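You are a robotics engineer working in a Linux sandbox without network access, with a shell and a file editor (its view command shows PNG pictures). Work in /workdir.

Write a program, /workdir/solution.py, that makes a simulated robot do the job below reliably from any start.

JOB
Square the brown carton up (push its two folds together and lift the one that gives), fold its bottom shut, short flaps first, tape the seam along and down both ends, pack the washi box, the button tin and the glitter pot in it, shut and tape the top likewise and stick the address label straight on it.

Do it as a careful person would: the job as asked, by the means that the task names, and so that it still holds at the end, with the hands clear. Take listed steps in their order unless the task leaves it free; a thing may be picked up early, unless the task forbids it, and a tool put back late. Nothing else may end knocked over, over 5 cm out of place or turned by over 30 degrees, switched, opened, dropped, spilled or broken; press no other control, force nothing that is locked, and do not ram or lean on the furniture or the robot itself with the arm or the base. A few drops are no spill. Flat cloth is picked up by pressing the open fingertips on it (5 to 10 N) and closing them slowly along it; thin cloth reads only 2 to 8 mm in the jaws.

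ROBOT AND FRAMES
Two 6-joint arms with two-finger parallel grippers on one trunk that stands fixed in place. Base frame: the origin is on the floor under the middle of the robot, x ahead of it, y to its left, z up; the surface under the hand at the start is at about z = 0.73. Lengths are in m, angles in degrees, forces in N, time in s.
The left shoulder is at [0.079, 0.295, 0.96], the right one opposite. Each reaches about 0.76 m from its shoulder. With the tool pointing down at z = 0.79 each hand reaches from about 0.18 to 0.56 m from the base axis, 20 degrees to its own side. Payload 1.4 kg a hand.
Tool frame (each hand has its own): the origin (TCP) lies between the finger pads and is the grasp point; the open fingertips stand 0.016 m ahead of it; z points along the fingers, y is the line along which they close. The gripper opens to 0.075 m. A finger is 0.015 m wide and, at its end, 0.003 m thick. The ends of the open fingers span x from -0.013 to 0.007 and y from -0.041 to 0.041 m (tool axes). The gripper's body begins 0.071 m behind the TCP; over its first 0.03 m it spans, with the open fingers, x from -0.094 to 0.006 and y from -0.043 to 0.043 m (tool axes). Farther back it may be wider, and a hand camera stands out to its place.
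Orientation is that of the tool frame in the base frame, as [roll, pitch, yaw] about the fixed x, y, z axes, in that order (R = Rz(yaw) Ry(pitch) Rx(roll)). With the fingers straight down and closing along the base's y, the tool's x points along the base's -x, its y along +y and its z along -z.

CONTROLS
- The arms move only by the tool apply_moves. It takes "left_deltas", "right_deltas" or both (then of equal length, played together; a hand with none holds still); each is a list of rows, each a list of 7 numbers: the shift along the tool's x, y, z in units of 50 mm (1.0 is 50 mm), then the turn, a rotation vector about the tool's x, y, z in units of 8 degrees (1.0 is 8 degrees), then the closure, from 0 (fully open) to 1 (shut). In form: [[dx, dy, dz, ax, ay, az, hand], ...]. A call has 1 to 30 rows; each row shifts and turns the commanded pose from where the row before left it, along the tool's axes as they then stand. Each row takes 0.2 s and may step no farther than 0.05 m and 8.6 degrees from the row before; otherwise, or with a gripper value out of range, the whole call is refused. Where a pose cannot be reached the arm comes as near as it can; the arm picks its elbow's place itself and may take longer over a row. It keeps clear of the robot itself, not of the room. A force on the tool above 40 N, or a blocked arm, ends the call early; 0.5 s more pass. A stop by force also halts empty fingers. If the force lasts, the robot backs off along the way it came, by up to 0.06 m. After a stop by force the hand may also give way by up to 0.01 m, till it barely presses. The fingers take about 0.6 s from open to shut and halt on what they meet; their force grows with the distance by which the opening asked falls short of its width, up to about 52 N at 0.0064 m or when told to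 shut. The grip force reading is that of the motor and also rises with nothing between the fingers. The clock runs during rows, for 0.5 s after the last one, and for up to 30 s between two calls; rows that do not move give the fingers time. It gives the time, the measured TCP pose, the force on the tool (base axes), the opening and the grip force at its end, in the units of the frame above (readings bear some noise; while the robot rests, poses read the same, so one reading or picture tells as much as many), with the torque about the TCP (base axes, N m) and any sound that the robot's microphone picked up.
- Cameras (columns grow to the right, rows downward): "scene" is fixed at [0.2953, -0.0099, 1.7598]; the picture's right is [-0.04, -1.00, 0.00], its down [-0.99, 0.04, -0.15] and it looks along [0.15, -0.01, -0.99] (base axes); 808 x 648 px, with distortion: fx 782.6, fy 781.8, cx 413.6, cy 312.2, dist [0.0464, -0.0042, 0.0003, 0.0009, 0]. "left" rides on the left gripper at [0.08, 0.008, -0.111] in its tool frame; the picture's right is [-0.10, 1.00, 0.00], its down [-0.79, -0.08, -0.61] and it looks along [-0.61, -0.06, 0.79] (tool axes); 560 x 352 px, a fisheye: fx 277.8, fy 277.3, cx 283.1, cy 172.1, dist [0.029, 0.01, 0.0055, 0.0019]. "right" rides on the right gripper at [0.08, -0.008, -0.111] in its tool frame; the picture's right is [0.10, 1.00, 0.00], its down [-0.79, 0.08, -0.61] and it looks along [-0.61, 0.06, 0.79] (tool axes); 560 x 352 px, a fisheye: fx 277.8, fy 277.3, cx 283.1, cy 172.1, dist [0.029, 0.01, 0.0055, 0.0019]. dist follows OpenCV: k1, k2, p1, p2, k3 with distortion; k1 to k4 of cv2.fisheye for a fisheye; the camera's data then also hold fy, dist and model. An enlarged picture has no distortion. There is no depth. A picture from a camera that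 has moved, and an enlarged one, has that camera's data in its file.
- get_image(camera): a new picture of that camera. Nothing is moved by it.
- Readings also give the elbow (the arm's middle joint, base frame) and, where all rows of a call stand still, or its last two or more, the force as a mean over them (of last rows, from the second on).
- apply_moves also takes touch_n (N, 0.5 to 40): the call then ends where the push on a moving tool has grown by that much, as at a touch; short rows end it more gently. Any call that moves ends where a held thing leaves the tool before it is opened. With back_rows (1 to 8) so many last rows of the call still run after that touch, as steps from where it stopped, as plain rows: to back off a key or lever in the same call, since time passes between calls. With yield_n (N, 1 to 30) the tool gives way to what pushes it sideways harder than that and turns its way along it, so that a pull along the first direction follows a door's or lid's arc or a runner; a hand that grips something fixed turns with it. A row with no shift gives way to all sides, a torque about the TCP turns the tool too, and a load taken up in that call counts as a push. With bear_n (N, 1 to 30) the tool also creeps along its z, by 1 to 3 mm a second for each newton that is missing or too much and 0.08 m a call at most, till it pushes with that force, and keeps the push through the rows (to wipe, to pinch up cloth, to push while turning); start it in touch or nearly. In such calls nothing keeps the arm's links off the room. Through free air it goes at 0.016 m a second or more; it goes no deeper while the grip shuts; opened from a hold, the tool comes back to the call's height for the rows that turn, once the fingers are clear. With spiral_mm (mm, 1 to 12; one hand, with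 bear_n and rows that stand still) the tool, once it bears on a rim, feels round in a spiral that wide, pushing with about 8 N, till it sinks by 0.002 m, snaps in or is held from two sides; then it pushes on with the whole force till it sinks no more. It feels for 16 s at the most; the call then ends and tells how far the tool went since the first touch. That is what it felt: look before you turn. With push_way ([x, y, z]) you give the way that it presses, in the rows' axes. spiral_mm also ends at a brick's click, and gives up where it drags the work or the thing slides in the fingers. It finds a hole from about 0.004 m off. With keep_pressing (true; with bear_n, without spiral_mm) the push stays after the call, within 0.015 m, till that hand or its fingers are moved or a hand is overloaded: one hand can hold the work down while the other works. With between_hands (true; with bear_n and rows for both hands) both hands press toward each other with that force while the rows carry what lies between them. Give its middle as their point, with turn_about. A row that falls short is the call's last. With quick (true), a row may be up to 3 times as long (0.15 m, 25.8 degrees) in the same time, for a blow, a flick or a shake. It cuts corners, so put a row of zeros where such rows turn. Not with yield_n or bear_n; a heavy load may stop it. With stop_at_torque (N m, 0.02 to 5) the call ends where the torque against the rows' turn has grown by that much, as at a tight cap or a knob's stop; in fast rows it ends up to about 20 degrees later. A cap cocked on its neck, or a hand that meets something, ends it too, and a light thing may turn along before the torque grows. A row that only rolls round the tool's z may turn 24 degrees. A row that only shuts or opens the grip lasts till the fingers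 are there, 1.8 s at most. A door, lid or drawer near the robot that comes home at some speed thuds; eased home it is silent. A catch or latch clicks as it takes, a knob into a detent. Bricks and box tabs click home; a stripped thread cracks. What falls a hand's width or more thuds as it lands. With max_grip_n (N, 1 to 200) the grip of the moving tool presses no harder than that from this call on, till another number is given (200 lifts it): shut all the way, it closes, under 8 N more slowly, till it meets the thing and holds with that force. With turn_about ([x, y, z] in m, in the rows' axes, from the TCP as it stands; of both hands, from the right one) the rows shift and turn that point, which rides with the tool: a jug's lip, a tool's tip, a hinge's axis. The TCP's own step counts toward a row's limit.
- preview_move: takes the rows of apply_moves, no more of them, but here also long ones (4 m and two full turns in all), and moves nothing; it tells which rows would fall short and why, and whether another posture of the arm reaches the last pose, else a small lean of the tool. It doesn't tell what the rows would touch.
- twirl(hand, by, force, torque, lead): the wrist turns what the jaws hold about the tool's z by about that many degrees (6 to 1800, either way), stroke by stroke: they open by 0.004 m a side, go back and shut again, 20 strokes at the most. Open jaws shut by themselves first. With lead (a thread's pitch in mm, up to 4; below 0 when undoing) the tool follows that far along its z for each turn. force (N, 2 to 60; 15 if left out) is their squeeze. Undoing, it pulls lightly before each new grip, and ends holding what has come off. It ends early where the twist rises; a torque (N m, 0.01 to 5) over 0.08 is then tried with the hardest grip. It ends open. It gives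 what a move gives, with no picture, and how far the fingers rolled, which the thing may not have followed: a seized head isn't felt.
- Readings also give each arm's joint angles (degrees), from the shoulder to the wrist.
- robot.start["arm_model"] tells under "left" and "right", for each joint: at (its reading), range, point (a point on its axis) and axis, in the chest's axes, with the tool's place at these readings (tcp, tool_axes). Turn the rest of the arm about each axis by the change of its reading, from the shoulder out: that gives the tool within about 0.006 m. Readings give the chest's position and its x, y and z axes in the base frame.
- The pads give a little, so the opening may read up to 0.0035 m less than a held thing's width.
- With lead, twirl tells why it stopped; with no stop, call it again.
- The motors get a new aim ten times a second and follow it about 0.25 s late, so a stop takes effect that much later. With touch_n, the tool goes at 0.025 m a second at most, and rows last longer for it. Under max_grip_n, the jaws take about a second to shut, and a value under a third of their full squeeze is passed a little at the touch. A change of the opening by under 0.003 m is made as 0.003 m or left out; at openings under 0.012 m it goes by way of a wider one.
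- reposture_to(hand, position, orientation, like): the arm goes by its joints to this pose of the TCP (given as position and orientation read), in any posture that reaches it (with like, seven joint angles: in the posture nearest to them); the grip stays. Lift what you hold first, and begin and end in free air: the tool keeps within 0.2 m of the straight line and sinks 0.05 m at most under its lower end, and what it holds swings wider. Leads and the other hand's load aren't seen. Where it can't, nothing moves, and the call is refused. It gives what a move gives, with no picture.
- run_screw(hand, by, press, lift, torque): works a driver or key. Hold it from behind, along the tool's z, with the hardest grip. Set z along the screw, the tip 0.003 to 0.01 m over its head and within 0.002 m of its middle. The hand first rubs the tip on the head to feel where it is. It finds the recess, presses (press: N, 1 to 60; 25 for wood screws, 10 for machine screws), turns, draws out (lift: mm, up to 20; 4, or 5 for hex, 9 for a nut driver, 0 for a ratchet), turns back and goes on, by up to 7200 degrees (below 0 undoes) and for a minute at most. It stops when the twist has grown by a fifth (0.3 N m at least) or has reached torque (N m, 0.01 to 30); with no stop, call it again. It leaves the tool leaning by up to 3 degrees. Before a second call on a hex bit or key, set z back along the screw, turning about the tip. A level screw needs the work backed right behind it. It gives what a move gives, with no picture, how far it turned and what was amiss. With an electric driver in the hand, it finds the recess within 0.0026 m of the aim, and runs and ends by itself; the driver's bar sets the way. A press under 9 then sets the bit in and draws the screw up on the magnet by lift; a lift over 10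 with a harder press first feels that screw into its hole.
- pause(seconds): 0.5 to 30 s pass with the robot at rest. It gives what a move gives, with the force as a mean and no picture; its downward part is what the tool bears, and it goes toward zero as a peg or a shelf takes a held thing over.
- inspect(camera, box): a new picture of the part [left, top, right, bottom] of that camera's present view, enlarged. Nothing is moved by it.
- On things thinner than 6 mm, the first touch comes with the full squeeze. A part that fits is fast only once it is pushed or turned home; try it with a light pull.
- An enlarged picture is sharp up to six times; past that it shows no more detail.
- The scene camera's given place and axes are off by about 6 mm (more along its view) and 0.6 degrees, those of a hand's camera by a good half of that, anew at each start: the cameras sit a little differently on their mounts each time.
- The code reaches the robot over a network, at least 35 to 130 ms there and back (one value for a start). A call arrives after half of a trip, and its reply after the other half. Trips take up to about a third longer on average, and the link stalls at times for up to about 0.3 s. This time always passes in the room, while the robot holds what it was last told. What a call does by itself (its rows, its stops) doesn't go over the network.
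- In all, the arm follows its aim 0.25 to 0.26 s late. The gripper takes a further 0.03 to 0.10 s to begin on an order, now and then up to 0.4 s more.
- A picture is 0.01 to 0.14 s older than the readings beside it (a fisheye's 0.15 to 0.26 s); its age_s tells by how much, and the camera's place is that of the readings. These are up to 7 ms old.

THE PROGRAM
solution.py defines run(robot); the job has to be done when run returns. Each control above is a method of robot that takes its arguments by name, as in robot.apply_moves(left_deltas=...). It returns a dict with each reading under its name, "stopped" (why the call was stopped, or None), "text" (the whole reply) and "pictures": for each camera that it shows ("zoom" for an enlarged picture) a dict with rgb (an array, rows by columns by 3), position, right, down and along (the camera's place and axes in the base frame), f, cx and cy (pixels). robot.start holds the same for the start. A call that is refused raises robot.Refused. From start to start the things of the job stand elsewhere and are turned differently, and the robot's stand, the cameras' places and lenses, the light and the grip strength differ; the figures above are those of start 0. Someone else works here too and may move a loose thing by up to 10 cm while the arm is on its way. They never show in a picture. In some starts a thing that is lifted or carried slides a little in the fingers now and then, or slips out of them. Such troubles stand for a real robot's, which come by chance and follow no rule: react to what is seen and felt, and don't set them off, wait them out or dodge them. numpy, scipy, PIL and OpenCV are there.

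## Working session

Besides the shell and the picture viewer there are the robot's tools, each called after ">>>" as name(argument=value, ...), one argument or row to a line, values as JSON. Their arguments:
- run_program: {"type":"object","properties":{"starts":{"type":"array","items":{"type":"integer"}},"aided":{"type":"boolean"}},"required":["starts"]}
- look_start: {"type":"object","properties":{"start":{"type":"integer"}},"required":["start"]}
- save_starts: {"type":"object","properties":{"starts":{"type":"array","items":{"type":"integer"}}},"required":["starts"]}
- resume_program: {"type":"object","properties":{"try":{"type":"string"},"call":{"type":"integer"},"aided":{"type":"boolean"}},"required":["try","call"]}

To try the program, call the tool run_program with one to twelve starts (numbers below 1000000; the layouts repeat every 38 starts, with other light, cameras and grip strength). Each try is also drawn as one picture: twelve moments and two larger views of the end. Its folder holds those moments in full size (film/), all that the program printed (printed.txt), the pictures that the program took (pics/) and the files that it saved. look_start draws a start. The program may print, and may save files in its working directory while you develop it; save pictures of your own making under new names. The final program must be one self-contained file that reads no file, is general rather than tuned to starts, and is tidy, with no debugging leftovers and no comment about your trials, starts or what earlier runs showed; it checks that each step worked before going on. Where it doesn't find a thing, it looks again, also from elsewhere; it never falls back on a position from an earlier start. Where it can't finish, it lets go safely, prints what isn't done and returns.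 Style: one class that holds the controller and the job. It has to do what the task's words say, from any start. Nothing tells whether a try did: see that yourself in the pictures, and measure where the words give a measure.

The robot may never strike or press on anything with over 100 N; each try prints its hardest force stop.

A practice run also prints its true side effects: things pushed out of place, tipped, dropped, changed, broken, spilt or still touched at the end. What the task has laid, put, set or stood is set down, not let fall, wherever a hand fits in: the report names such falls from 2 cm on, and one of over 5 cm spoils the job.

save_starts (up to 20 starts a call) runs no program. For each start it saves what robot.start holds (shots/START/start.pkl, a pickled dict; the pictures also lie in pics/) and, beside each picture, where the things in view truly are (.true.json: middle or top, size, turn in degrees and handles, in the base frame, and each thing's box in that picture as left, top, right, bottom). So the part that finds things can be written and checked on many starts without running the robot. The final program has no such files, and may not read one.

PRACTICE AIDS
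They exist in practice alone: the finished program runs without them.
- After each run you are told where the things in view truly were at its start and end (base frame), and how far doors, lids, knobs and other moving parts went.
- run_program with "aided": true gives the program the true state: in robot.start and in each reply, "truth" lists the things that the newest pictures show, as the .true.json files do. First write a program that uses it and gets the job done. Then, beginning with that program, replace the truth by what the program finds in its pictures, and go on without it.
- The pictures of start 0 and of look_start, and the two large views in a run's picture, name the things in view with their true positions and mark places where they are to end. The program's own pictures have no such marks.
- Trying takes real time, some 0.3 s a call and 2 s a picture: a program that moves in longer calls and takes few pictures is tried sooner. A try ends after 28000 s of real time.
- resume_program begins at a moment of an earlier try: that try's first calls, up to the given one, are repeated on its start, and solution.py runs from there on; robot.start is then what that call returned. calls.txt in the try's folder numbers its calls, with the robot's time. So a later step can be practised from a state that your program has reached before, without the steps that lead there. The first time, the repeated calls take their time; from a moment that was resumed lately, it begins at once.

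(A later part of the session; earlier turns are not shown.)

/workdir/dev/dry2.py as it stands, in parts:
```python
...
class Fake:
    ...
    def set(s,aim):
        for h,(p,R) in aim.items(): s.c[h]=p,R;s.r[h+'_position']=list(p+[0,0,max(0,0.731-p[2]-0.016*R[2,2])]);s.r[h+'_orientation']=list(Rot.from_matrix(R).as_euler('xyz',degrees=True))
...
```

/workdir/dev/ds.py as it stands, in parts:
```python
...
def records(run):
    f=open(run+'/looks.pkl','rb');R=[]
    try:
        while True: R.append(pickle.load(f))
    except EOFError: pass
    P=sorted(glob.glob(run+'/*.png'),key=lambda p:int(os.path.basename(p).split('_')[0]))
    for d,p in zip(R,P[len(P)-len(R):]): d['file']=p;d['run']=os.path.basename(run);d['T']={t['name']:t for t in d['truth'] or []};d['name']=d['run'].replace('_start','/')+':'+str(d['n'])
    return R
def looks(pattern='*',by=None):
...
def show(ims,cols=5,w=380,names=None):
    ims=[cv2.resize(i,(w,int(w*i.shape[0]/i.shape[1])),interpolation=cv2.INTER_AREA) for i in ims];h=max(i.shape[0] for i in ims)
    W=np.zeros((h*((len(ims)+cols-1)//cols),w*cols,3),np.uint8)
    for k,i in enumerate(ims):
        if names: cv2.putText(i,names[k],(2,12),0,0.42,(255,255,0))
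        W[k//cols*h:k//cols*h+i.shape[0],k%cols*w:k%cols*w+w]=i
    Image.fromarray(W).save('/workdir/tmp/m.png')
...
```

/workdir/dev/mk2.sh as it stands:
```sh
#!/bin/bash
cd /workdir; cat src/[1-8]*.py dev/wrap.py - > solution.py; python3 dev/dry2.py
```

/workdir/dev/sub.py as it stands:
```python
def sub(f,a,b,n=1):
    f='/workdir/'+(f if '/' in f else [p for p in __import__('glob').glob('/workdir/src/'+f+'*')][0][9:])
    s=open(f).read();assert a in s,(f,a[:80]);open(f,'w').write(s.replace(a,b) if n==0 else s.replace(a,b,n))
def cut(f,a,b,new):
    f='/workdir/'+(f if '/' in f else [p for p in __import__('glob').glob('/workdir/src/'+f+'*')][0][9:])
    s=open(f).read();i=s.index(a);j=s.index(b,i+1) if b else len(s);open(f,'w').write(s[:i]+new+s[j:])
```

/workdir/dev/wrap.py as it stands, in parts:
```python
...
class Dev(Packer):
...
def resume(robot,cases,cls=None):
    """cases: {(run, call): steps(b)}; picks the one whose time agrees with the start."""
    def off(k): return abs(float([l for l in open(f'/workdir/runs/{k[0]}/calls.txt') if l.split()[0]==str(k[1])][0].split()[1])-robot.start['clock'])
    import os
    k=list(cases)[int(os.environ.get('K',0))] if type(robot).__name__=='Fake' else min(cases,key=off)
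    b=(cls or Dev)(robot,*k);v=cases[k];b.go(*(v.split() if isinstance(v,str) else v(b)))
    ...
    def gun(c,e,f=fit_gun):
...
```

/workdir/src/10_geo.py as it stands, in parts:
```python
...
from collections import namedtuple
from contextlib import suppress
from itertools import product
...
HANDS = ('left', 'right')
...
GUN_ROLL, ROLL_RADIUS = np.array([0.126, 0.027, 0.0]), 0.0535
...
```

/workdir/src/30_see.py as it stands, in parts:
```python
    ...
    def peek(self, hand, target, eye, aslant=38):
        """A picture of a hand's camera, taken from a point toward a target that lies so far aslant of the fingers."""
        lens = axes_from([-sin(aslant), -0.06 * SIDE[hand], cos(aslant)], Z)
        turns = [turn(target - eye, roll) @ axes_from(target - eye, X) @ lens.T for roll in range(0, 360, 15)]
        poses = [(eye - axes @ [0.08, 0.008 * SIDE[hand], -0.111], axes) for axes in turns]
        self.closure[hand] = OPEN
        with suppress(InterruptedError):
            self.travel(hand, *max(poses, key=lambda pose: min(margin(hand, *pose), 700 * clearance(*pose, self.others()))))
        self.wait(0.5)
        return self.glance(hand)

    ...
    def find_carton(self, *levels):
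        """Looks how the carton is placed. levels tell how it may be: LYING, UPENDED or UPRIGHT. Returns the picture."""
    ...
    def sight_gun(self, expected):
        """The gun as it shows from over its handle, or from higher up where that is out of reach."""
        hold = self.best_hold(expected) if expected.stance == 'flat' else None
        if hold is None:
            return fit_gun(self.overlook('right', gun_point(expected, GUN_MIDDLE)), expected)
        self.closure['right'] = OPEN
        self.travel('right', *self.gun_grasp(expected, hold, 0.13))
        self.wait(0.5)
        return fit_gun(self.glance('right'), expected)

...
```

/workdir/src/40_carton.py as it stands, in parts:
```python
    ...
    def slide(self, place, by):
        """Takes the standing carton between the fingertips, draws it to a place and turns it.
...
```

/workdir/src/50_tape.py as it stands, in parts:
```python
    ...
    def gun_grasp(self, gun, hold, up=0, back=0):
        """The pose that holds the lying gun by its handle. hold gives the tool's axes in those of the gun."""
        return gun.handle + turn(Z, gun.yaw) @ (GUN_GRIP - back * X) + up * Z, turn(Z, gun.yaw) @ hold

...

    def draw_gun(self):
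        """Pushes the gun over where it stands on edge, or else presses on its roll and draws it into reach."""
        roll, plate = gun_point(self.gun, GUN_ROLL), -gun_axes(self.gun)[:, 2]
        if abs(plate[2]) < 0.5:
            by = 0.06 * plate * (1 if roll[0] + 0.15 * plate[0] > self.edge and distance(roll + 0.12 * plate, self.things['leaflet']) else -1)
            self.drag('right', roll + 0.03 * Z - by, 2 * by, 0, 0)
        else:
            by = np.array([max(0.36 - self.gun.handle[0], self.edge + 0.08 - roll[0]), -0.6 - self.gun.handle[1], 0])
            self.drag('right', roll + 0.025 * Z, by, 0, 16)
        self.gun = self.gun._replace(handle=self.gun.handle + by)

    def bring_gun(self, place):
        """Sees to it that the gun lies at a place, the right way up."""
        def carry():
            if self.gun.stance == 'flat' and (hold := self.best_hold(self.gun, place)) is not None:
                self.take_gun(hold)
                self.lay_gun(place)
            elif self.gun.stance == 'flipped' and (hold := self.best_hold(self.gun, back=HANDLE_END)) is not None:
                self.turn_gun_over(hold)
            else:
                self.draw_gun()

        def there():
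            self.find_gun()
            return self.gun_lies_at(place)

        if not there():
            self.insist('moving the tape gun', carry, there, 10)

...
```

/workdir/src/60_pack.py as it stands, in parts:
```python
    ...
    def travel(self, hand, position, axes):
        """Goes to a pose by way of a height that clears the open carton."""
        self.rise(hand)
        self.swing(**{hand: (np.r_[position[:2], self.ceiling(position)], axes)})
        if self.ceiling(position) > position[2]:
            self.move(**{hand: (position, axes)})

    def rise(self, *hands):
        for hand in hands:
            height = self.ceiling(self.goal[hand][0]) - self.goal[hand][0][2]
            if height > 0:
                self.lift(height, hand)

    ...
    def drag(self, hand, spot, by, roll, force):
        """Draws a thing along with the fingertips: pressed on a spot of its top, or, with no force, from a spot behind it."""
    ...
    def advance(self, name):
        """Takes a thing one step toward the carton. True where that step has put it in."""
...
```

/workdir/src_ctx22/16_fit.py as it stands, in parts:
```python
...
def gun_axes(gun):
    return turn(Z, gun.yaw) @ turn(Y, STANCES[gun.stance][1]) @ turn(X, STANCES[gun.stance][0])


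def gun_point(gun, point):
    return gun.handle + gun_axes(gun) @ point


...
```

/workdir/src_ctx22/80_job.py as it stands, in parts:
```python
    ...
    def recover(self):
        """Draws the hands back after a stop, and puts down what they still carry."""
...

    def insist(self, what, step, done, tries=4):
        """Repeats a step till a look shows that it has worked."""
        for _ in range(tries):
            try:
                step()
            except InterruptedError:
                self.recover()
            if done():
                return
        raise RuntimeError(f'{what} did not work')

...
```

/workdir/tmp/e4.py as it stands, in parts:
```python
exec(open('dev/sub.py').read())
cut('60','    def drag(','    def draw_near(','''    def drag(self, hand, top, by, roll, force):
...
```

```bash
cd /workdir && sed -n '697,790p' runs/106_start143/log.txt | grep "  gun \|drag \|trouble" | cut -c1-90 | head -12; ls runs | tail -50 | tr '\n' ' '; cat > tmp/e.py <<'E'
exec(open('dev/sub.py').read())
cut('50','    def draw_gun(self):','    def bring_gun','''    def draw_gun(self):
        """Presses on the gun's roll, and tips the gun over where it stands on edge or else draws it into reach."""
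        roll, plate = gun_point(self.gun, GUN_ROLL), -gun_axes(self.gun)[:, 2]
        if abs(plate[2]) < 0.5:
            top, by = ROLL_RADIUS, 0.08 * plate * np.sign((gun_point(self.gun_rest, GUN_ROLL) - roll) @ plate + 0.05)
        else:
            top, by = 0.025, np.array([max(0.36 - self.gun.handle[0], self.edge + 0.08 - roll[0]), -0.6 - self.gun.handle[1], 0])
        self.drag('right', roll + top * Z, by, 0, 16)
        self.gun = self.gun._replace(handle=self.gun.handle + by)

''')
E
python3 tmp/e.py;dev/mk2.sh <<'E'
def run(robot):
    def f(b):
        b.misread={h:0*Z for h in HANDS};b.adrift=set()
        return [lambda:b.bring_gun(b.gun_rest)]
    resume(robot,{('106_start143',425):f})
E
```

```text
      gun on its roll [ 547 -691] 101 err [  8 -14   0] 3 90
      gun on its roll [ 559 -694] 98 err [ 20 -17   0] 0 90
      gun on its roll [ 556 -688] 101 err [ 17 -11   0] 1 90
      gun on its roll [ 558 -692] 100 err [ 19 -15   0] 0 90
      gun flat [ 627 -678] 85 err [ 26 -15   0] -1 0
      gun flat [ 625 -676] 86 err [ 24 -13   0] 0 0
      gun flat [ 354 -582] 82 err [-2  9  0] -1 0
      gun flat [ 359 -596] 82 err [ 3 -5  0] -1 0
      trouble moving the tape gun stopped in row 1 (right hand): the force on the tool pas
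      gun flat [ 336 -594] 89 err [-6 -8  0] -1 0
      gun flat [ 334 -591] 90 err [-8 -5  0] 0 0
      gun flat [ 313 -659] 24 err [  1 -18   0] -1 0
135_start192 135_start193 136_start175 136_start184 136_start185 136_start186 136_start189 136_start193 136_start196 136_start197 136_start198 136_start199 136_start200 136_start213 137_start175 138_start175 138_start184 138_start186 138_start193 138_start196 138_start201 138_start202 138_start203 138_start204 138_start213 138_start218 138_start225 139_start213 140_start186 141_start186 142_start213 143_start196 144_start184 145_start196 146_start230 146_start231 146_start232 146_start233 146_start234 146_start235 146_start236 146_start237 146_start238 146_start239 146_start240 146_start241 147_start232 148_start237 149_start237 150_start143 dry ok 4 calls 8 s
```

>>> resume_program(
  try="106_start143",
  call=425,
  aided=true,
)

```text
start 143: the program ran to its end; ended at 994 s after 93 calls; force stops 0; side effects: none; picture: runs/151_start143/film.png
truly, at the start (base frame, m): brown carton middle [0.422, -0.149, 0.732], turned -57.0 degrees; washi box middle [0.42, 0.312, 0.75], turned -168.0 degrees; brown carton inside top [0.387, -0.172, 0.813], turned -57.0 degrees; button tin middle [0.485, 0.241, 0.752], turned -155.0 degrees; glitter pot middle [0.398, 0.219, 0.761], turned -165.0 degrees; address label middle [0.471, 0.117, 0.811], turned -165.0 degrees; brown carton left bottom flap middle [0.334, -0.171, 0.738], turned to 0.0 degrees (shut 90.0, open 0.0); brown carton left wall middle [0.405, -0.124, 0.738], turned to 2.0 degrees (shut 90.0, open 0.0); brown carton front bottom flap middle [0.348, -0.198, 0.732], turned to 0.0 degrees (shut 90.0, open 0.0); label feeder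 middle [0.477, 0.092, 0.773], turned -165.0 degrees; card mat middle [0.453, 0.187, 0.733], turned -165.0 degrees; brown carton left top flap middle [0.476, -0.077, 0.738], turned to 0.0 degrees (shut 90.0, open 0.0); brown carton front top flap middle [0.496, -0.1, 0.732], turned to 0.0 degrees (shut 90.0, open 0.0); brown carton back bottom flap middle [0.436, -0.332, 0.741], turned to 0.0 degrees (shut 90.0, open 0.0); brown carton back wall middle [0.51, -0.283, 0.741], turned to 178.0 degrees (shut 90.0, open 0.0); brown carton back top flap middle [0.584, -0.234, 0.741], turned to 0.0 degrees (shut 90.0, open 0.0)
truly, at the end (base frame, m): brown carton middle [0.529, -0.155, 0.859], turned 105.0 degrees; washi box middle [0.42, 0.313, 0.75], turned -168.0 degrees; brown carton inside top [0.449, -0.175, 0.901], turned 105.0 degrees; button tin middle [0.485, 0.242, 0.752], turned -155.0 degrees; glitter pot middle [0.398, 0.219, 0.761], turned -165.0 degrees; address label middle [0.471, 0.118, 0.811], turned -166.0 degrees; card mat middle [0.453, 0.187, 0.733], turned -165.0 degrees; label feeder middle [0.478, 0.093, 0.773], turned -166.0 degrees; brown carton right wall middle [0.421, -0.069, 0.859], turned to 91.3 degrees (shut 90.0, open 0.0)
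truly, parts that move: brown carton left bottom flap turns from 90 (shut) to 0 (open) degrees: 0 at the start, 0 to 90 on the way, 90 at the end; brown carton left wall turns from 90 (shut) to 0 (open) degrees: 2 at the start, 2 to 91.3 on the way, 91.3 at the end; brown carton front bottom flap turns from 90 (shut) to 0 (open) degrees: 0 at the start, 0 to 90.3 on the way, 90.3 at the end; brown carton left top flap turns from 90 (shut) to 0 (open) degrees: 0 at the start, 0 to 1.4 on the way, 1.4 at the end; brown carton front top flap turns from 90 (shut) to 0 (open) degrees: 0 at the start, -5.1 to 0 on the way, -5.1 at the end; brown carton back bottom flap turns from 90 (shut) to 0 (open) degrees: 0 at the start, 0 to 90.3 on the way, 90.3 at the end; brown carton back wall turns from 90 (shut) to 0 (open) degrees: 178 at the start, 88.7 to 178 on the way, 88.7 at the end; brown carton back top flap turns from 90 (shut) to 0 (open) degrees: 0 at the start, 0 to 5.7 on the way, 5.7 at the end
```

```bash
cd /workdir && grep "  gun \|drag \|trouble" runs/151*/log.txt | cut -c1-110 | head -40; sed -n 150,360p src/40_carton.py
```

```text
      gun on its roll [ 547 -690] 101 err [  8 -13   0] 3 90
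      gun on its roll [ 558 -695] 98 err [ 19 -18   0] 0 90
      drag right [ 540 -568  833] [-79 -12   0] 0 16
      gun on its roll [ 479 -695] 93 err [ 16 -17   0] 1 90
      drag right [ 473 -567  833] [-80  -4   0] 0 16
      gun on its roll [ 419 -698] 89 err [ 16 -19   0] 0 90
      drag right [ 421 -570  833] [80 -1  0] 0 16
      gun flat [ 485 -693] 86 err [ 14 -15   0] -1 0
      gun flat [ 476 -688] 85 err [  5 -10   0] -2 0
      gun flat [ 473 -685] 86 err [ 2 -7  0] -1 0
      gun flat [ 327 -626] 25 err [  0 -18   0] 0 0
      gun flat [ 328 -623] 25 err [  1 -15   0] 0 0
      gun flat [ 308 -658] 24 err [ -1 -18   0] -1 0
        self.move(0.02, left=away + [on_top(95, 0, 0.26, 0.03), on_top(95, up=0.03)])
        self.move(0.008, left=on_top(95, 10))
        stages = ((105, 10), (115, 9), (125, 6), (135, 3))
        self.move(0.012, left=[on_top(*stage) for stage in stages], right=[corner(angle, 0, 4) for angle, _ in stages])
        self.wait(15)
        self.move(0.015, left=[on_top(angle, 3) for angle in (120, 105, 92)], right=[corner(angle, 0, 3) for angle in (120, 105, 92)])
        self.move(0.015, left=on_top(90, up=0.05), right=(corner(88)[0] + 0.05 * Z, *corner(88)[1:]))
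        self.pivot['right'] = FINGERTIP * Z

    def stand_up(self):
        """Takes the lying tube by its upper flap and rears it onto its far end."""
        def held(crease, pitch, yaw=0):
            axes = axes_from(turn(Z, yaw) @ turn(Y, pitch) @ X, -turn(Z, yaw) @ Y)
            return crease - 0.05 * axes[:, 2], axes

        def reared(angle):
            return self.place - HALF_WIDTH * X + turn(Y, angle) @ [-FLAP - WALL - 0.004, 0, 0.16]

        crease, yaw = self.at(-WALL / 2, -0.16 * cos(self.shear), 0.16 * sin(self.shear) + 0.004), self.yaw
        ahead, axes = turn(Z, yaw) @ X, held(crease, 28, yaw)[1]
        mouth = crease - 0.047 * ahead + 0.01 * Z
        self.closure['right'] = OPEN
        steep = held(crease, np.interp(crease[0], [0.35, 0.41], [45, 28]), yaw)[1]
        self.swing(right=(mouth - 0.065 * ahead + 0.1 * Z, steep))
        self.move(right=(mouth - 0.065 * ahead + 0.005 * Z, steep))
        self.trim('right')
        self.move(0.012, right=(mouth, axes))
        self.grip(20, right=SHUT)
        try:
            self.move(0.015, right=[held(crease + 0.05 * Z - 0.03 * ahead, 42, yaw)] + [
                held(reared(angle), pitch) for angle, pitch in ((30, 55), (45, 68), (60, 80), (75, 82), (90, 82))])
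        finally:
            self.grip(right=0.5)
            self.shift(right=-0.065 * self.goal['right'][1][:, 2])

    def clasp(self, axle, yaw, reach, force=0):
        """Poses of both hands, their fingertips facing each other along an axle."""
        along = turn(Z, yaw) @ Y
        axes = {hand: leaning(hand, 40, 12, 0.8 * yaw) if SIDE[hand] * yaw > 0
                else leaning(hand, 40 + 0.15 * abs(yaw), 12 + 0.45 * abs(yaw)) for hand in HANDS}
        return {hand: (*self.touching(hand, axle + SIDE[hand] * reach * along, axes[hand]), -SIDE[hand] * force * along)
                for hand in HANDS}

    def through(self, stations, step=0.02):
        return self.move(step, **{hand: [station[hand] for station in stations] for hand in HANDS})

    def turn_over(self, offset):
        """Lifts the carton between the fingertips, off its middle, so that its bottom swings down, and rolls it onto the table.

        Where no tape shows on top, an earlier go has left the carton on its side."""
        def held(ahead, height, reach=HALF_LENGTH, force=12):
            return self.clasp(landing + ahead * X + height * Z, 0, reach, force)

        upended = self.taped_share(self.find_carton(UPENDED), 0.015, 1.8 * HALF_LENGTH) > 0.5
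        axle = self.at(-offset, 0, -0.087) if upended else self.at(0.003, 0, -0.1)
        landing = np.array([self.place[0], -0.34, TABLE])
        self.closure.update(left=SHUT, right=SHUT)
        self.swing(**self.clasp(axle + 0.135 * Z, self.yaw, HALF_LENGTH + 0.05))
        self.move(**self.clasp(axle, self.yaw, HALF_LENGTH + 0.03))
        self.trim(*HANDS)
        self.through([self.clasp(axle + up * Z, self.yaw, HALF_LENGTH, force) for up, force in ((0, 0), (0, 12), (0.085, 12))], 0.008)
        self.through([held(-0.08, 0.175), held(-0.085, 0.153)], 0.012)
        self.wait(1.5)
        self.through([held(-0.045, 0.131), held(-0.005, 0.106), held(0.018, 0.082), held(0.018, 0.082, force=0)], 0.008)
        self.expect_carton(landing)
        self.through([held(0.018, 0.084, HALF_LENGTH + 0.035, 0), held(0.018, 0.21, HALF_LENGTH + 0.05, 0)])

    def slide(self, place, by):
        """Takes the standing carton between the fingertips, draws it to a place and turns it.

        Returns the angle by which it was turned, which the reach of the arms may keep below the one asked."""
        grip = wrap(self.yaw + np.clip(by, -16, 16), 90) - np.clip(by, -16, 16)
        half = HALF_LENGTH if abs(wrap(grip - self.yaw, 180)) < 45 else HALF_WIDTH
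        by = np.clip(grip + by, -48, 48) - grip
        middle, clear = self.middle - 0.032 * Z, 0.069 + 0.045 * cos(self.flaps.min())
        way = (place - middle) * [1, 1, 0]
        self.closure.update(left=SHUT, right=SHUT)
        self.swing(**self.clasp(middle + clear * Z, grip, half + 0.035))
        self.move(**self.clasp(middle, grip, half + 0.028))
        self.trim(*HANDS)
        self.move(0.012, **self.clasp(middle, grip, half - 0.01))
        self.through([self.clasp(middle + way * part, grip + by * part, half - 0.01) for part in np.linspace(0.2, 1, 5)]
                     + [self.clasp(middle + way, grip + by, half + 0.025)], 0.012)
        self.expect_carton(place)
        self.move(**self.clasp(middle + way + clear * Z, grip + by, half + 0.03))
        return by

    def arrange(self, place, by):
        """Brings the standing carton to a place and turns it by an angle, in as many goes as it takes."""
        for _ in range(8):
            if abs(by) < 8 and np.linalg.norm((self.middle - place)[:2]) < 0.022:
                return
            before = self.yaw
            asked = self.slide(place, by)
            self.find_carton()
            by -= asked + wrap(self.yaw - before - asked, 180)
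        raise RuntimeError('the carton could not be brought into place')

    def at(self, across, along, up):
        """A point given from the middle of the carton's rim, or of its lower wall while it lies."""
        return self.middle + turn(Z, self.yaw) @ [across, along, up]

    def spread_long_flaps(self, reach):
        """Bends the long flaps a little outward, so that the short ones pass between them."""
        def station(across, up):
            return {'left': self.touching('left', self.at(-across, 0.03, up), leaning('left', 38, 0, self.yaw)),
                    'right': self.touching('right', self.at(across, 0.03, up), leaning('right', 30, 25, self.yaw))}

        self.closure.update(left=SHUT, right=SHUT)
        self.swing(left=tip(self.at(-0.055, 0.11, 0.12), leaning('left', 38, 0)),
                   right=tip(self.at(0.04, -0.08, 0.12), leaning('right', 30, 25)))
        self.through([station(0.05, 0.11), station(0.05, 0.06)])
        self.through([station(reach, 0.055), station(0.05, 0.06), station(0.05, 0.11)], 0.012)

    def beside(self, hand, along, up):
        """A point given from the middle of the rim, toward the wall that faces a hand."""
        return self.middle + turn(Z, wrap(self.yaw, 90)) @ [0, SIDE[hand] * along, up]

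    def fold_lone_flap(self, half, lever, deepest, hand, other):
        """Bends one flap in, while the other hand backs the opposite wall. A stiff flap makes the carton give way."""
        def station(angle, radius, out, up):
            give = np.interp(angle, [58, 90], [0.0015, 0]) * np.clip(-SIDE[hand] * self.push[hand][1], 0, 12)
            points = {hand: (half - give - radius * sin(angle), radius * cos(angle)), other: (half + out, up)}
            return {name: self.touching(name, self.beside(name, *point), leaning(name, 32, 15)) for name, point in points.items()}

        self.closure.update(left=SHUT, right=SHUT)
        self.swing(**station(-30, 0.11, 0.04, 0.09))
        self.move(**station(-35, 0.06, 0.03, -0.018))
        self.trim(*HANDS)
        for angles in ((-20, -5, 10, 20), [28], [36], [46], [58], np.linspace(72, min(deepest, 115), 3)):
            self.through([station(angle, np.interp(angle, [40, 90], [lever, 0.05]),
                                  np.interp(angle, [-20, 10, 100], [0.012, -0.002, 0.006]), -0.018) for angle in angles], 0.012)
            self.urge(*HANDS)
        if deepest < 100:
            self.bear_down(17, hand)
        self.wait(10)
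        self.push.update(left=0 * Z, right=0 * Z)
        self.through([station(70, 0.06, 0.03, -0.018), station(20, 0.12, 0.04, 0.1)])

    def fold_pair(self, half, lever, deepest):
        """Bends two opposite flaps in with the inner fingers."""
        def station(angle, further=0):
            radius = further + np.interp(angle, [-10, 30, 40, 90, 150], [0.06, lever, lever, 0.05, 0.06])
            axes = {hand: leaning(hand, np.interp(angle, [90, 157], [28, 13]), 15, wrap(self.yaw, 90)) for hand in HANDS}
            return {hand: (*self.touching(hand, self.beside(hand, half - radius * sin(angle), radius * cos(angle))
                                          + SIDE[hand] * SPAN / 2 * axes[hand][:, 1], axes[hand]), 0 * Z) for hand in HANDS}

        self.closure.update(left=OPEN, right=OPEN)
        self.swing(**station(-20, 0.06))
        self.move(**station(-30))
        self.trim(*HANDS)
        self.through([station(angle) for angle in range(-20, 41, 15)], 0.012)
        if (self.lag('left') - self.lag('right'))[1] > 0.7 * lever:
            self.through([station(-30), station(-20, 0.06)])
            raise InterruptedError('the flaps are jammed')
        self.through([station(angle) for angle in np.linspace(55, deepest, 7)], 0.012)
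        self.urge(*HANDS)
        if deepest < 100:
            self.bear_down(17, *HANDS)
        self.wait(10)
        self.through([station(angle) for angle in np.linspace(deepest, 40, 5)] + [station(20, 0.07)])

    def fold_flaps(self):
        """Folds the two flaps that face the hands, the bottom's short ones so far that they spring back to level."""
        if abs(self.yaw) < 45:
            angles, bend = self.flaps[:2], (HALF_LENGTH - 0.002, 0.052, 157 if self.level == UPENDED else 115)
        else:
            angles, bend = self.flaps[[3, 2] if self.yaw > 0 else [2, 3]], (HALF_WIDTH - 0.002, 0.06, 98)
        if np.ptp(angles) > 25:
            self.fold_lone_flap(*bend, *(HANDS[flap] for flap in np.argsort(angles)))
        else:
            self.fold_pair(*bend)

    def fold_near_flap_first(self):
        """Folds the long flaps over short ones that the goods have kept from being bent far.

        The right hand holds the short flaps down till the near flap covers them, then fetches the far one."""
        def near(angle, radius=0.066, force=0, lean=0):
            axes = leaning('left', 32, lean, self.yaw)
            return (*self.touching('left', self.at(radius * sin(angle) - 0.086, 0.058, radius * cos(angle)), axes),
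                    force * turn(Z, self.yaw) @ [cos(angle), 0, -sin(angle)])

        def far(angle, radius=0.06, force=0):
            axes = leaning('right', 35, np.interp(angle, [20, 90], [24, 10]), self.yaw)
            return (*self.touching('right', self.at(0.086 - radius * sin(angle), 0.03, radius * cos(angle)), axes),
                    force * turn(Z, self.yaw) @ [-cos(angle), 0, -sin(angle)])

        bar, ahead, pull = slanting('right', 50, 10, self.yaw), turn(Z, self.yaw) @ X, 3
        self.closure.update(left=SHUT, right=SHUT)
        self.swing(left=near(-21, 0.14), right=tip(self.at(0.03, 0.052, 0.12), bar))
        self.trim(*HANDS)
        self.move(0.015, left=near(-28, 0.085), right=tip(self.at(0.034, 0.052, -0.022), bar))
        self.move(0.008, left=[near(-19, 0.061), near(-6, 0.052), near(20, 0.05), near(56, 0.056)],
                  right=[(*self.goal['right'], -force * ahead) for force in (0, 0, 1, 2)])
        slip = np.clip(-self.lag('left') @ ahead, 0, 0.025) * ahead
        self.move(right=(*tip(self.at(0.04, 0, 0.12), bar), 0 * Z))
        self.swing(right=far(0, 0.13))
        self.move(right=[(position + slip, axes) for position, axes, _ in (far(-18, 0.12), far(-36, 0.072))] + [far(-18)])
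        self.move(0.008, left=[near(60, 0.062, 2), near(68, force=4), near(78, force=6), near(92, force=9)],
                  right=[far(-6, force=2), far(0, force=3), far(0, force=2), far(-3)])
        position, axes, push = near(92, 0.06, 13, 28)
        self.move(0.008, left=(position + np.clip(self.lag('left')[2], -0.01, 0.014) * Z, axes, push))
        for angle, force in ((15, 1), (35, 3), (42, 3), (50, 4), (62, 5), (76, 6), (92, 8)):
            position, axes, push = far(angle, np.interp(angle, [15, 50, 76], [0.06, 0.048, 0.052]), force)
            push -= pull * min(1.4 * cos(angle), 1) * ahead
            self.move(0.012, left=(*self.goal['left'], -0.6 * flat(push) - 15 * Z), right=(position, axes, push))
            pull = np.clip(pull + 250 * self.lag('right') @ ahead, 0, 12)
        self.wait(10)
        self.move(left=near(25, 0.1, lean=15), right=far(20, 0.11))
```

```bash
cd /workdir && cat > tmp/e.py <<'E'
exec(open('dev/sub.py').read())
sub('50','''            top, by = ROLL_RADIUS, 0.08 * plate * np.sign((gun_point(self.gun_rest, GUN_ROLL) - roll) @ plate + 0.05)
        else:
            top, by = 0.025, np.array([max(0.36 - self.gun.handle[0], self.edge + 0.08 - roll[0]), -0.6 - self.gun.handle[1], 0])
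        self.drag('right', roll + top * Z, by, 0, 16)
''','''            by = 0.08 * plate * np.sign((gun_point(self.gun_rest, GUN_ROLL) - roll) @ plate + 0.05)
            self.drag('right', roll + ROLL_RADIUS * Z + 0.1 * by, by, 0, 12)
        else:
            by = np.array([max(0.36 - self.gun.handle[0], self.edge + 0.08 - roll[0]), -0.6 - self.gun.handle[1], 0])
            self.drag('right', roll + 0.025 * Z, by, 0, 16)
''')
sub('10','from contextlib import suppress','from contextlib import contextmanager, suppress')
sub('80','''    def insist(self, what, step, done, tries=4):
        """Repeats a step till a look shows that it has worked."""
        for _ in range(tries):
            try:
                step()
            except InterruptedError:
                self.recover()
''','''    @contextmanager
    def recovering(self):
        """Lets the job go on where the moves inside are stopped."""
        try:
            yield
        except InterruptedError:
            self.recover()

    def insist(self, what, step, done, tries=4):
        """Repeats a step till a look shows that it has worked."""
        for _ in range(tries):
            with self.recovering():
                step()
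''')
sub('60','''            try:
                self.find_carton()
                if not self.advance(name):
                    self.rise(*HANDS)
                    continue
            except InterruptedError:
                self.recover()
''','''            with self.recovering():
                self.find_carton()
                if not self.advance(name):
                    self.rise(*HANDS)
                    continue
''')
sub('40','''            before = self.yaw
            asked = self.slide(place, by)
''','''            before, asked = self.yaw, 0
            with self.recovering():
                asked = self.slide(place, by)
''')
sub('40','''        for _ in range(8):
            if abs(by) < 8''','''        for _ in range(10):
            if abs(by) < 8''')
sub('30','''        self.travel('right', *self.gun_grasp(expected, hold, 0.13))
''','''        with suppress(InterruptedError):
            self.travel('right', *self.gun_grasp(expected, hold, 0.13))
''')
E
python3 tmp/e.py; grep -n "packed\|trouble\|stopped\|heard:.*thud" runs/146_start239/log.txt | cut -c1-150; python3 - <<'E'
exec(open('/workdir/dev/ds.py').read())
for r in ('146_start239',):
    last=None
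    for d in records('/workdir/data/'+r):
        t=d['T'].get('glitter pot')
        if t and (t['centre'],t.get('tilt'))!=last: print(d['n'],d['by'][:2],t['centre'],t.get('tilt'));last=(t['centre'],t.get('tilt'))
E
cat src/70_label.py
```

```text
748:      packed washi box True
765:495 890 take:sh l [443 146 790] e [  7  -2 -31] [ 0 -1  0] F [-2  1  0] o 12 m 60 stopped in row 4 (left hand): the held thing left the tool; the 
776:      packed button tin False
842:      packed button tin True
910:      packed glitter pot True
2 ['survey', 'prepare'] [0.488, 0.213, 0.761] 0
576 ['find_carton', 'find_carton'] [0.387, -0.098, 0.755] 0
604 ['find_carton', 'find_carton'] [0.449, -0.348, 0.754] 89
619 ['find_carton', 'find_carton'] [0.487, -0.142, 0.754] 89
649 ['find_carton', 'find_carton'] [0.552, -0.167, 0.754] 89
657 ['find_carton', 'find_carton'] [0.493, -0.148, 0.754] 89
677 ['find_carton', 'find_carton'] [0.492, -0.192, 0.754] 89
685 ['find_carton', 'find_carton'] [0.475, -0.112, 0.754] 89
693 ['find_carton', 'find_carton'] [0.461, -0.106, 0.754] 89
714 ['find_carton', 'find_carton'] [0.461, -0.102, 0.754] 89
722 ['find_carton', 'find_carton'] [0.466, -0.12, 0.754] 89
730 ['find_carton', 'find_carton'] [0.484, -0.135, 0.754] 89
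780 ['find_carton', 'find_carton'] [0.485, -0.136, 0.754] 89
792 ['find_carton', 'find_carton'] [0.459, -0.181, 0.754] 89
800 ['find_carton', 'find_carton'] [0.402, -0.18, 0.754] 89
808 ['find_carton', 'find_carton'] [0.4, -0.155, 0.754] 89
821 ['hold_down', 'tape_half'] [0.413, -0.166, 0.754] 89
857 ['find_carton', 'find_carton'] [0.413, -0.163, 0.754] 89
871 ['find_carton', 'find_carton'] [0.39, -0.135, 0.754] 89
885 ['lay_label', 'attempt'] [0.389, -0.136, 0.754] 89
904 ['find_carton', 'find_carton'] [0.404, -0.167, 0.754] 89
914 ['find_carton', 'find_carton'] [0.4, -0.133, 0.754] 89

    # The label

    def pinch(self, middle, yaw, way, tilt, shift):
        """The pose that holds a label by its free end, which points toward yaw - 90, shifted in the label's axes."""
        frame = turn(Z, yaw)
        axes = frame @ turn(X, -tilt) @ turn(Y, -way.slope * np.sign(way.side)) @ turn(Z, way.side) @ axes_from(Y, way.flip * X)
        return tip(middle + frame @ (shift + [0.018 * sin(way.side), -0.041 - 0.007 * abs(sin(way.side)), 0]), axes)

    def peeling(self, way):
        """Poses above the label's free end, before it, on it, and on the way off the feeder."""
        back = -0.04 * turn(Z, 0.7 * way.side) @ Y
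        return [self.pinch(*self.label, way, way.tilt, shift) for shift in (
            back + 0.09 * Z, back, 0 * Z, 0.02 * Z - 0.004 * Y, 0.05 * Z - 0.012 * Y, 0.1 * Z - 0.02 * Y)]

    def laying(self, middle, yaw, way):
        """Poses that lower the drooping label till its far half lies flat."""
        way = way._replace(slope=6 * (abs(way.side) > 45))
        return [self.pinch(middle, yaw, way, tilt, back * Y + up * Z) for back, up, tilt in (
            (0.02, 0.11, 15), (0.018, 0.06, 15), (0.012, 0.04, 20), (0.005, 0.022, 28), (0, 0.009, 33))]

    def plan_laying(self, way, place):
        """Cost, yaw and side of the seam of the best way to lay the label on the carton at a place, and the pinning hand's roll."""
        other, choices = HANDS[way.hand == 'left'], [(np.inf,)]
        for yaw, flap in product(self.yaw + np.arange(0, 360, 10), (np.sign(way.side),) if abs(way.side) > 25 else (1, -1)):
            middle = np.r_[place[:2], UPRIGHT] + flap * LABEL_OFFSET * turn(Z, yaw) @ X
            poses = self.laying(middle, yaw, way)
            reach = min(margin(way.hand, *pose) for pose in poses[::2])
            if reach > 9 and SIDE[way.hand] * poses[-1][1][1, 2] < -0.3 and clearance(*poses[-1], self.others('carton')) > 0.02:
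                room, roll = max((gap(poses[-1], pressing(other, middle + 0.035 * turn(Z, yaw) @ Y, roll)), roll) for roll in (-70, 0, 70))
                if room > 0.01:
                    choices.append((abs(wrap(yaw - self.yaw, 180)) / 10 - min(reach, 25) / 2, yaw, flap, roll))
        return min(choices)

    def plan_label(self):
        """The way in which to pinch the label, the carton's place meanwhile, and how to lay the label there."""
        takes = []
        for way in map(Pinch._make, product(HANDS, range(-100, 101, 10), (0, 8, 16), range(0, 71, 10), (1, -1))):
            if abs(way.side) < 25 or way.flip == np.sign(way.side):
                reach = min(margin(way.hand, *pose) for pose in self.peeling(way)[1:4])
                if reach > 3:
                    steep = np.interp(way.tilt, [0, 18, 50, 70], [18, 0, 32, 120])
                    takes.append((0.4 * abs(way.side) + steep + 2 * way.slope - 2 * min(reach, 12), way))
        for (_, way), y in product(sorted(takes), (self.place[1], -0.25, -0.32, -0.38)):
            place = np.array([self.place[0], y, TABLE])
            blocks = Block(place + WALL * Z, 0, (0.3, 0.3, WALL)), self.things['leaflet'], self.things['wall']
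            if min(clearance(*pose, blocks) for pose in self.peeling(way)[1:3]) > 0.015:
                cost, *laying = self.plan_laying(way, place)
                if laying:
                    return way, place, laying
        raise RuntimeError('the label is out of reach')

    def peel_label(self, way, deeper):
        """Pinches the label's free end and lifts it off; less deeply where the fingers catch the feeder's lip with it."""
        def poses(by):
            return [(position + by * turn(Z, self.label[1]) @ Y, axes) for position, axes in self.peeling(way)]

        hand = way.hand
        self.closure[hand] = 0.47
        self.travel(hand, *poses(0)[0])
        self.move(0.02, **{hand: poses(0)[1]})
        self.trim(hand)
        self.trim(hand)
        for by in deeper - 0.005 * np.arange(7):
            self.move(0.008, **{hand: poses(by)[2]})
            self.grip(**{hand: SHUT})
            if self.now[hand + '_opening'] < 0.0012:
                return self.move(0.008, **{hand: poses(by)[3:]})
            self.grip(**{hand: 0.7})
        raise InterruptedError('the fingers did not get the label alone')

    def lay_label(self, way, yaw, flap, roll):
        """Lays the label on a long flap, straightens it, pins it with the other hand and lets go."""
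        hand, other, yaw = way.hand, HANDS[way.hand == 'left'], yaw + wrap(self.yaw - yaw, 180)
        frame = turn(Z, yaw)
        middle = self.middle + 0.004 * Z + flap * LABEL_OFFSET * frame @ X
        poses = self.laying(middle, yaw, way)
        self.travel(hand, *poses[0])
        self.move(0.015, **{hand: poses[1]})
        self.trim(hand)
        self.move(0.008, **{hand: poses[2:]})
        for _ in range(3):
            seen, turned = fit_label(self.look(middle, 0.3), [middle], yaw) or (middle, yaw)
            if abs(turned - yaw) < 2 and np.linalg.norm(seen - middle) < 0.006:
                break
            position, axes = self.goal[hand]
            back = turn(Z, yaw - turned)
            self.move(0.008, 3, **{hand: (middle + back @ (position - seen), back @ axes)})
        self.pin_label(other, middle, frame, roll)
        self.grip(**{hand: 0.85})
        self.shift(0.008, **{hand: frame @ turn(Z, way.side / 2) @ [0, -0.04, 0.012]})
        self.shift(**{hand: frame @ turn(Z, way.side) @ [0, -0.03, 0.08]})
        self.park(hand)
        self.press_label(other, middle, frame, roll)

    def pin_label(self, hand, middle, frame, roll):
        position, axes = pressing(hand, middle + 0.035 * frame @ Y, roll)
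        self.closure[hand] = SHUT
        self.travel(hand, position + 0.04 * Z, axes)
        self.trim(hand)
        self.move(0.008, **{hand: [(position, axes), (position, axes, -12 * Z)]})

    def press_label(self, hand, middle, frame, roll):
        """Dabs the label down all over, from its pinned end on."""
        self.lift(0.014, hand)
        dabs = []
        for row, along in enumerate(np.linspace(0.046, -0.046, 6)):
            for across in np.array([-0.024, 0, 0.024]) * (-1) ** row:
                position, axes = pressing(hand, middle + frame @ [across, along, 0], roll)
                dabs += [(position + up * Z, axes, -force * Z) for up, force in ((0.014, 0), (0, 12), (0, 12), (0.014, 0))]
        self.move(0.012, **{hand: dabs})
        self.label_pressed = True
        self.lift(0.08, hand)

    def find_laid_label(self):
        """The middle and yaw of the label on the carton, or None."""
        self.find_carton()
        for camera in self.views(self.middle):
            seen = fit_label(camera, [self.at(flap * LABEL_OFFSET, 0, 0.004) for flap in (1, -1)], self.yaw)
            if seen:
                return seen
        return None

    def stick_label(self):
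        def attempt():
            if self.laid_label:
                middle, yaw = self.laid_label
                hand = HANDS[int(middle[1] < 0)]
                self.pin_label(hand, middle, turn(Z, yaw), 0)
                return self.press_label(hand, middle, turn(Z, yaw), 0)
            self.find_label()
            way, place, (yaw, *laying) = self.plan_label()
            for spot in (self.place, place):
                self.arrange(spot, wrap(yaw - self.yaw, 180))
            self.find_label()
            self.peel_label(way, next(depths))
            return self.lay_label(way, yaw, *laying)

        def stuck():
            self.laid_label = self.find_laid_label()
            self.label_pressed &= bool(self.laid_label)
            return self.label_pressed

        depths = iter((-0.001, 0.008, 0.016, 0.008))
        self.insist('sticking the label on', attempt, stuck)
        if abs(self.laid_label[1] - self.yaw) > 8:
            print('The label lies askew.')
```

```bash
cd /workdir && dev/lg2 146_start239 578 604 130; grep -h -A1 "set_down:tr r" runs/146*/log.txt | grep "set_down:mo" | awk '$NF!="" {print}' | grep "o 4[0-3] " | cut -c1-90
```

```text
578 1036 travel:mo r [379 -126 825] e [-6 -1 4] [0 1 0] F [-1 0 2] o 75 m 34 
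579 1036 take:tr r [387 -123 820] e [2 2 -1] [0 0 0] F [-3 -2 1] o 75 m 35 
580 get_image right
thing glitte fishe [391 -100] 0.45 err [4 -2 0] 
581 1038 rise:li r [395 -120 956] e [10 5 -5] [1 -2 0] F [-2 -2 -2] o 75 m 5 
582 1043 park:sw r [9 -592 1039] e [1 3 -1] [1 0 0] F [0 -2 3] o 75 m 32 
583 inspect scene [247, 172, 806, 648]
carton T [394 -339] -1 90 [0 0 -2 0] err [-1 0] 0.2
584 1050 travel:sw r [391 -99 945] e [0 1 0] [1 0 -1] F [-3 -2 -2] o 75 m 12 
585 1052 travel:mo r [387 -101 823] e [-4 -1 2] [0 1 0] F [-1 0 1] o 75 m 18 
586 1053 take:tr r [392 -99 819] e [1 1 -2] [0 0 0] F [1 2 1] o 75 m 17 
587 get_image right
thing glitte fishe [389 -97] 0.49 err [2 1 0] 
588 1055 take:mo r [390 -96 759] e [1 1 0] [0 0 0] F [0 0 2] o 75 m 18 
589 1058 take:gr r [391 -95 759] e [2 2 0] [1 -1 0] F [0 0 2] o 41 m 18 
590 1059 take:sh r [393 -94 824] e [4 3 -5] [1 -1 1] F [0 0 -3] o 41 m 18 
591 1061 rise:li r [397 -92 937] e [8 5 -5] [1 -2 1] F [1 1 -3] o 41 m 14 
592 1067 travel:sw r [409 -327 960] e [0 -1 -1] [-1 0 2] F [5 0 1] o 41 m 10 
593 1068 travel:mo r [407 -326 957] e [-2 -1 0] [0 0 1] F [4 -1 1] o 41 m 11 
594 1069 put_in:tr r [408 -327 957] e [-1 -1 0] [0 0 0] F [-2 1 -2] o 41 m 11 
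595 1071 put_in:mo r [406 -326 805] e [-2 0 1] [0 1 0] F [0 0 2] o 41 m 38 
596 1072 put_in:mo r [427 -347 805] e [4 -1 1] [0 -1 -1] F [-4 2 0] o 41 m 41 
597 1073 set_down:mo r [423 -345 793] e [0 1 6] [0 0 -1] F [-1 0 8] o 41 m 41 
598 1074 set_down:tr r [426 -344 789] e [3 2 2] [1 -1 0] F [2 -1 12] o 41 m 41 
599 1076 set_down:mo r [424 -342 767] e [1 4 2] [1 0 0] F [-4 1 9] o 39 m 41 
600 1078 set_down:gr r [425 -341 768] e [1 5 3] [2 -1 0] F [0 0 0] o 52 m 41 
601 1080 set_down:sh r [428 -345 814] e [4 1 -6] [1 -1 0] F [1 0 -2] o 52 m 40 
wall 88 B [90,90,90,90] T [0,0,-1,-1] [0.397,-0.34,0.738] 89.0 90
602 1082 put_in:mo r [414 -325 951] e [5 1 -6] [0 -1 1] F [1 -1 -1] o 52 m 13 
603 1085 park:sw r [9 -592 1038] e [1 3 -2] [1 -1 -2] F [0 -3 3] o 52 m 32 
604 inspect scene [247, 172, 807, 648]
carton T [395 -340] 0 90 [0 0 0 0] err [-2 0] 1.2
498 923 set_down:mo r [ 468 -352  766] e [ 2 -1  1] [0 0 0] F [0 0 2] o 41 m 38 
429 797 set_down:mo r [ 484 -348  765] e [ 1 -1  0] [0 0 0] F [-1  1  2] o 40 m 42 
474 838 set_down:mo r [ 432 -355  766] e [ 0 -1  1] [0 0 0] F [-1  1  2] o 40 m 43 
495 911 set_down:mo r [ 474 -340  766] e [ 0 -2  1] [0 0 0] F [-2  0  1] o 40 m 40 
524 937 set_down:mo r [ 463 -347  765] e [ 0 -1  0] [0 0 0] F [ 0 -1  1] o 41 m 43 
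488 895 set_down:mo r [ 462 -342  766] e [ 2 -1  1] [0 0 0] F [0 0 1] o 41 m 44 
480 870 set_down:mo r [ 449 -347  766] e [2 0 1] [0 0 0] F [-2  0  1] o 41 m 39 
574 1072 set_down:mo r [ 445 -346  766] e [ 2 -1  1] [0 0 0] F [-1  0  1] o 41 m 41 
566 993 set_down:mo r [ 428 -356  766] e [ 1 -1  1] [0 0 0] F [0 1 2] o 41 m 35 
```

```bash
cd /workdir && python3 - <<'E'
exec(open('/workdir/dev/ds.py').read())
I=[];N=[]
for d in looks('146*','peek'):
    if 'is_packed' in d['by'] and (d['run'].endswith('239') or len(d['things'])<=6):
        I.append(d['camera']['rgb'][20:330,100:460].copy());N.append(d['name'])
show(I,5,330,N)
E
```

```text
(no output)
```

View /workdir/tmp/m.png

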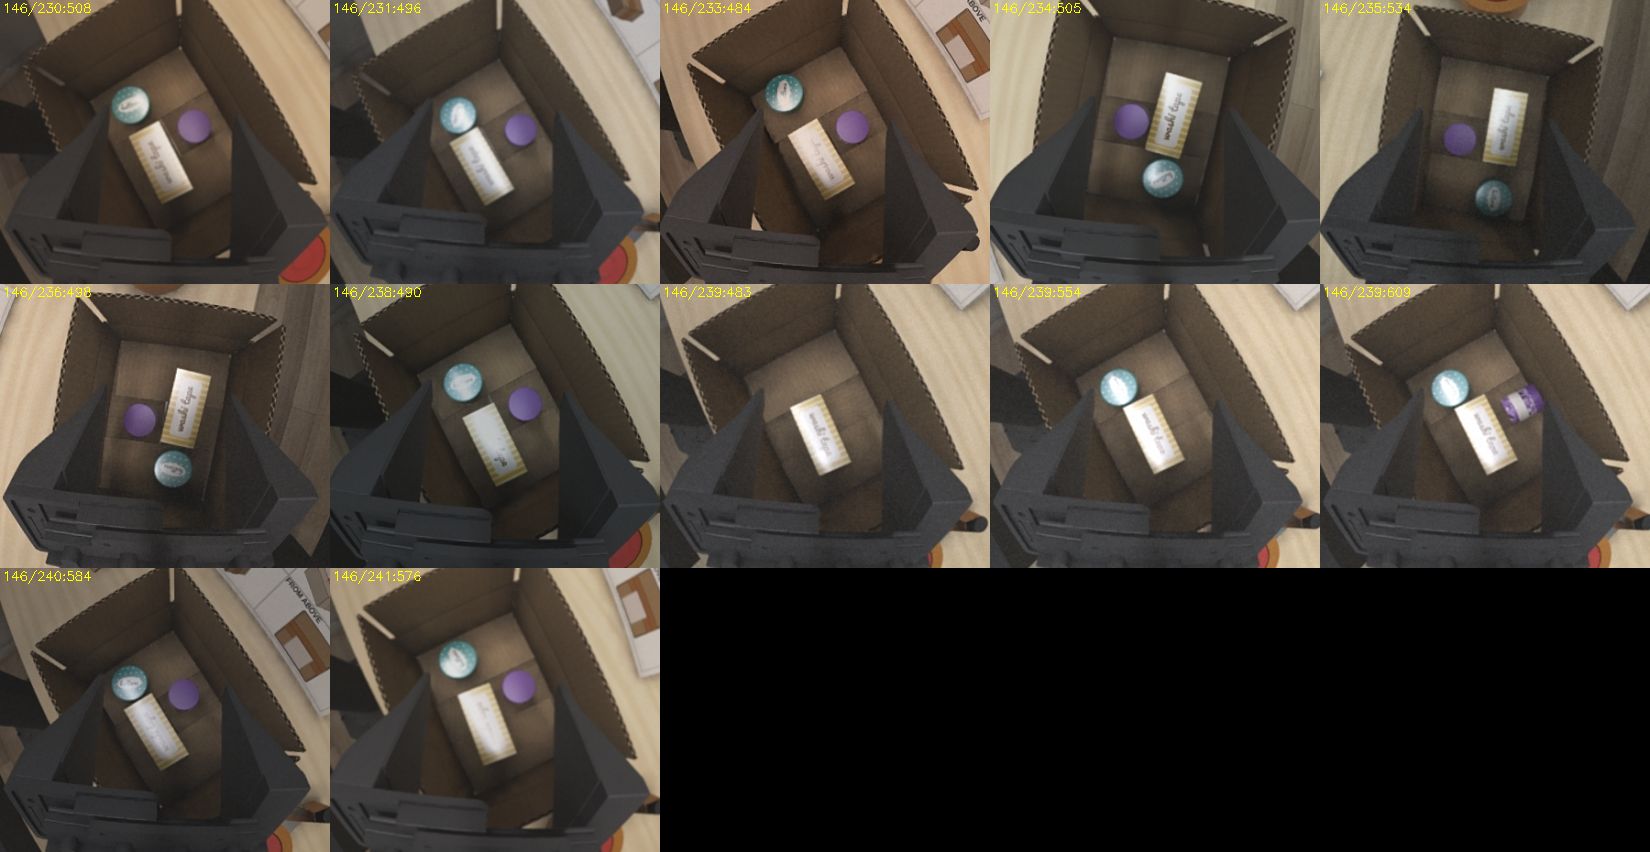

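```bash
cd /workdir && cat tmp/full.py && dev/mk2.sh < tmp/full.py && df -h /workdir | tail -1
```

```text
def run(robot):
    b=Dev(robot);b.go(*b.onward('prepare'))
eased call 35 right 4 [ 23.  63.  14.  96.  93. -67.] 1.014
eased call 38 right 6 [ 24.  56.  14. 100.  95. -66.] 1.027
eased call 74 left 6 [35. 58. 14. 80. 74. 36.] 1.044
eased call 131 right 8 [  -2.   48.   26.  105.   74. -104.] 0.994
eased call 195 right 8 [  -2.   48.   26.  105.   74. -104.] 0.994
eased call 203 left 6 [43. 84. 14. 44. 72. 54.] 1.029
eased call 203 left 6 [43. 84. 14. 44. 72. 54.] 1.029
eased call 204 right 7 [-36.  83.  14.  98.  51. -36.] 1.037
eased call 204 right 19 [-37.  70.  14. 112.  51. -38.] 1.114
eased call 256 right 10 [-36.  73.  14. 102.  45. -32.] 1.058
label left 0 0 20 -1 [ 470 -150] [215.   1.  70.]
dry ok 462 calls 887 s
/dev/vda        252G   20G   62G  24% /
```

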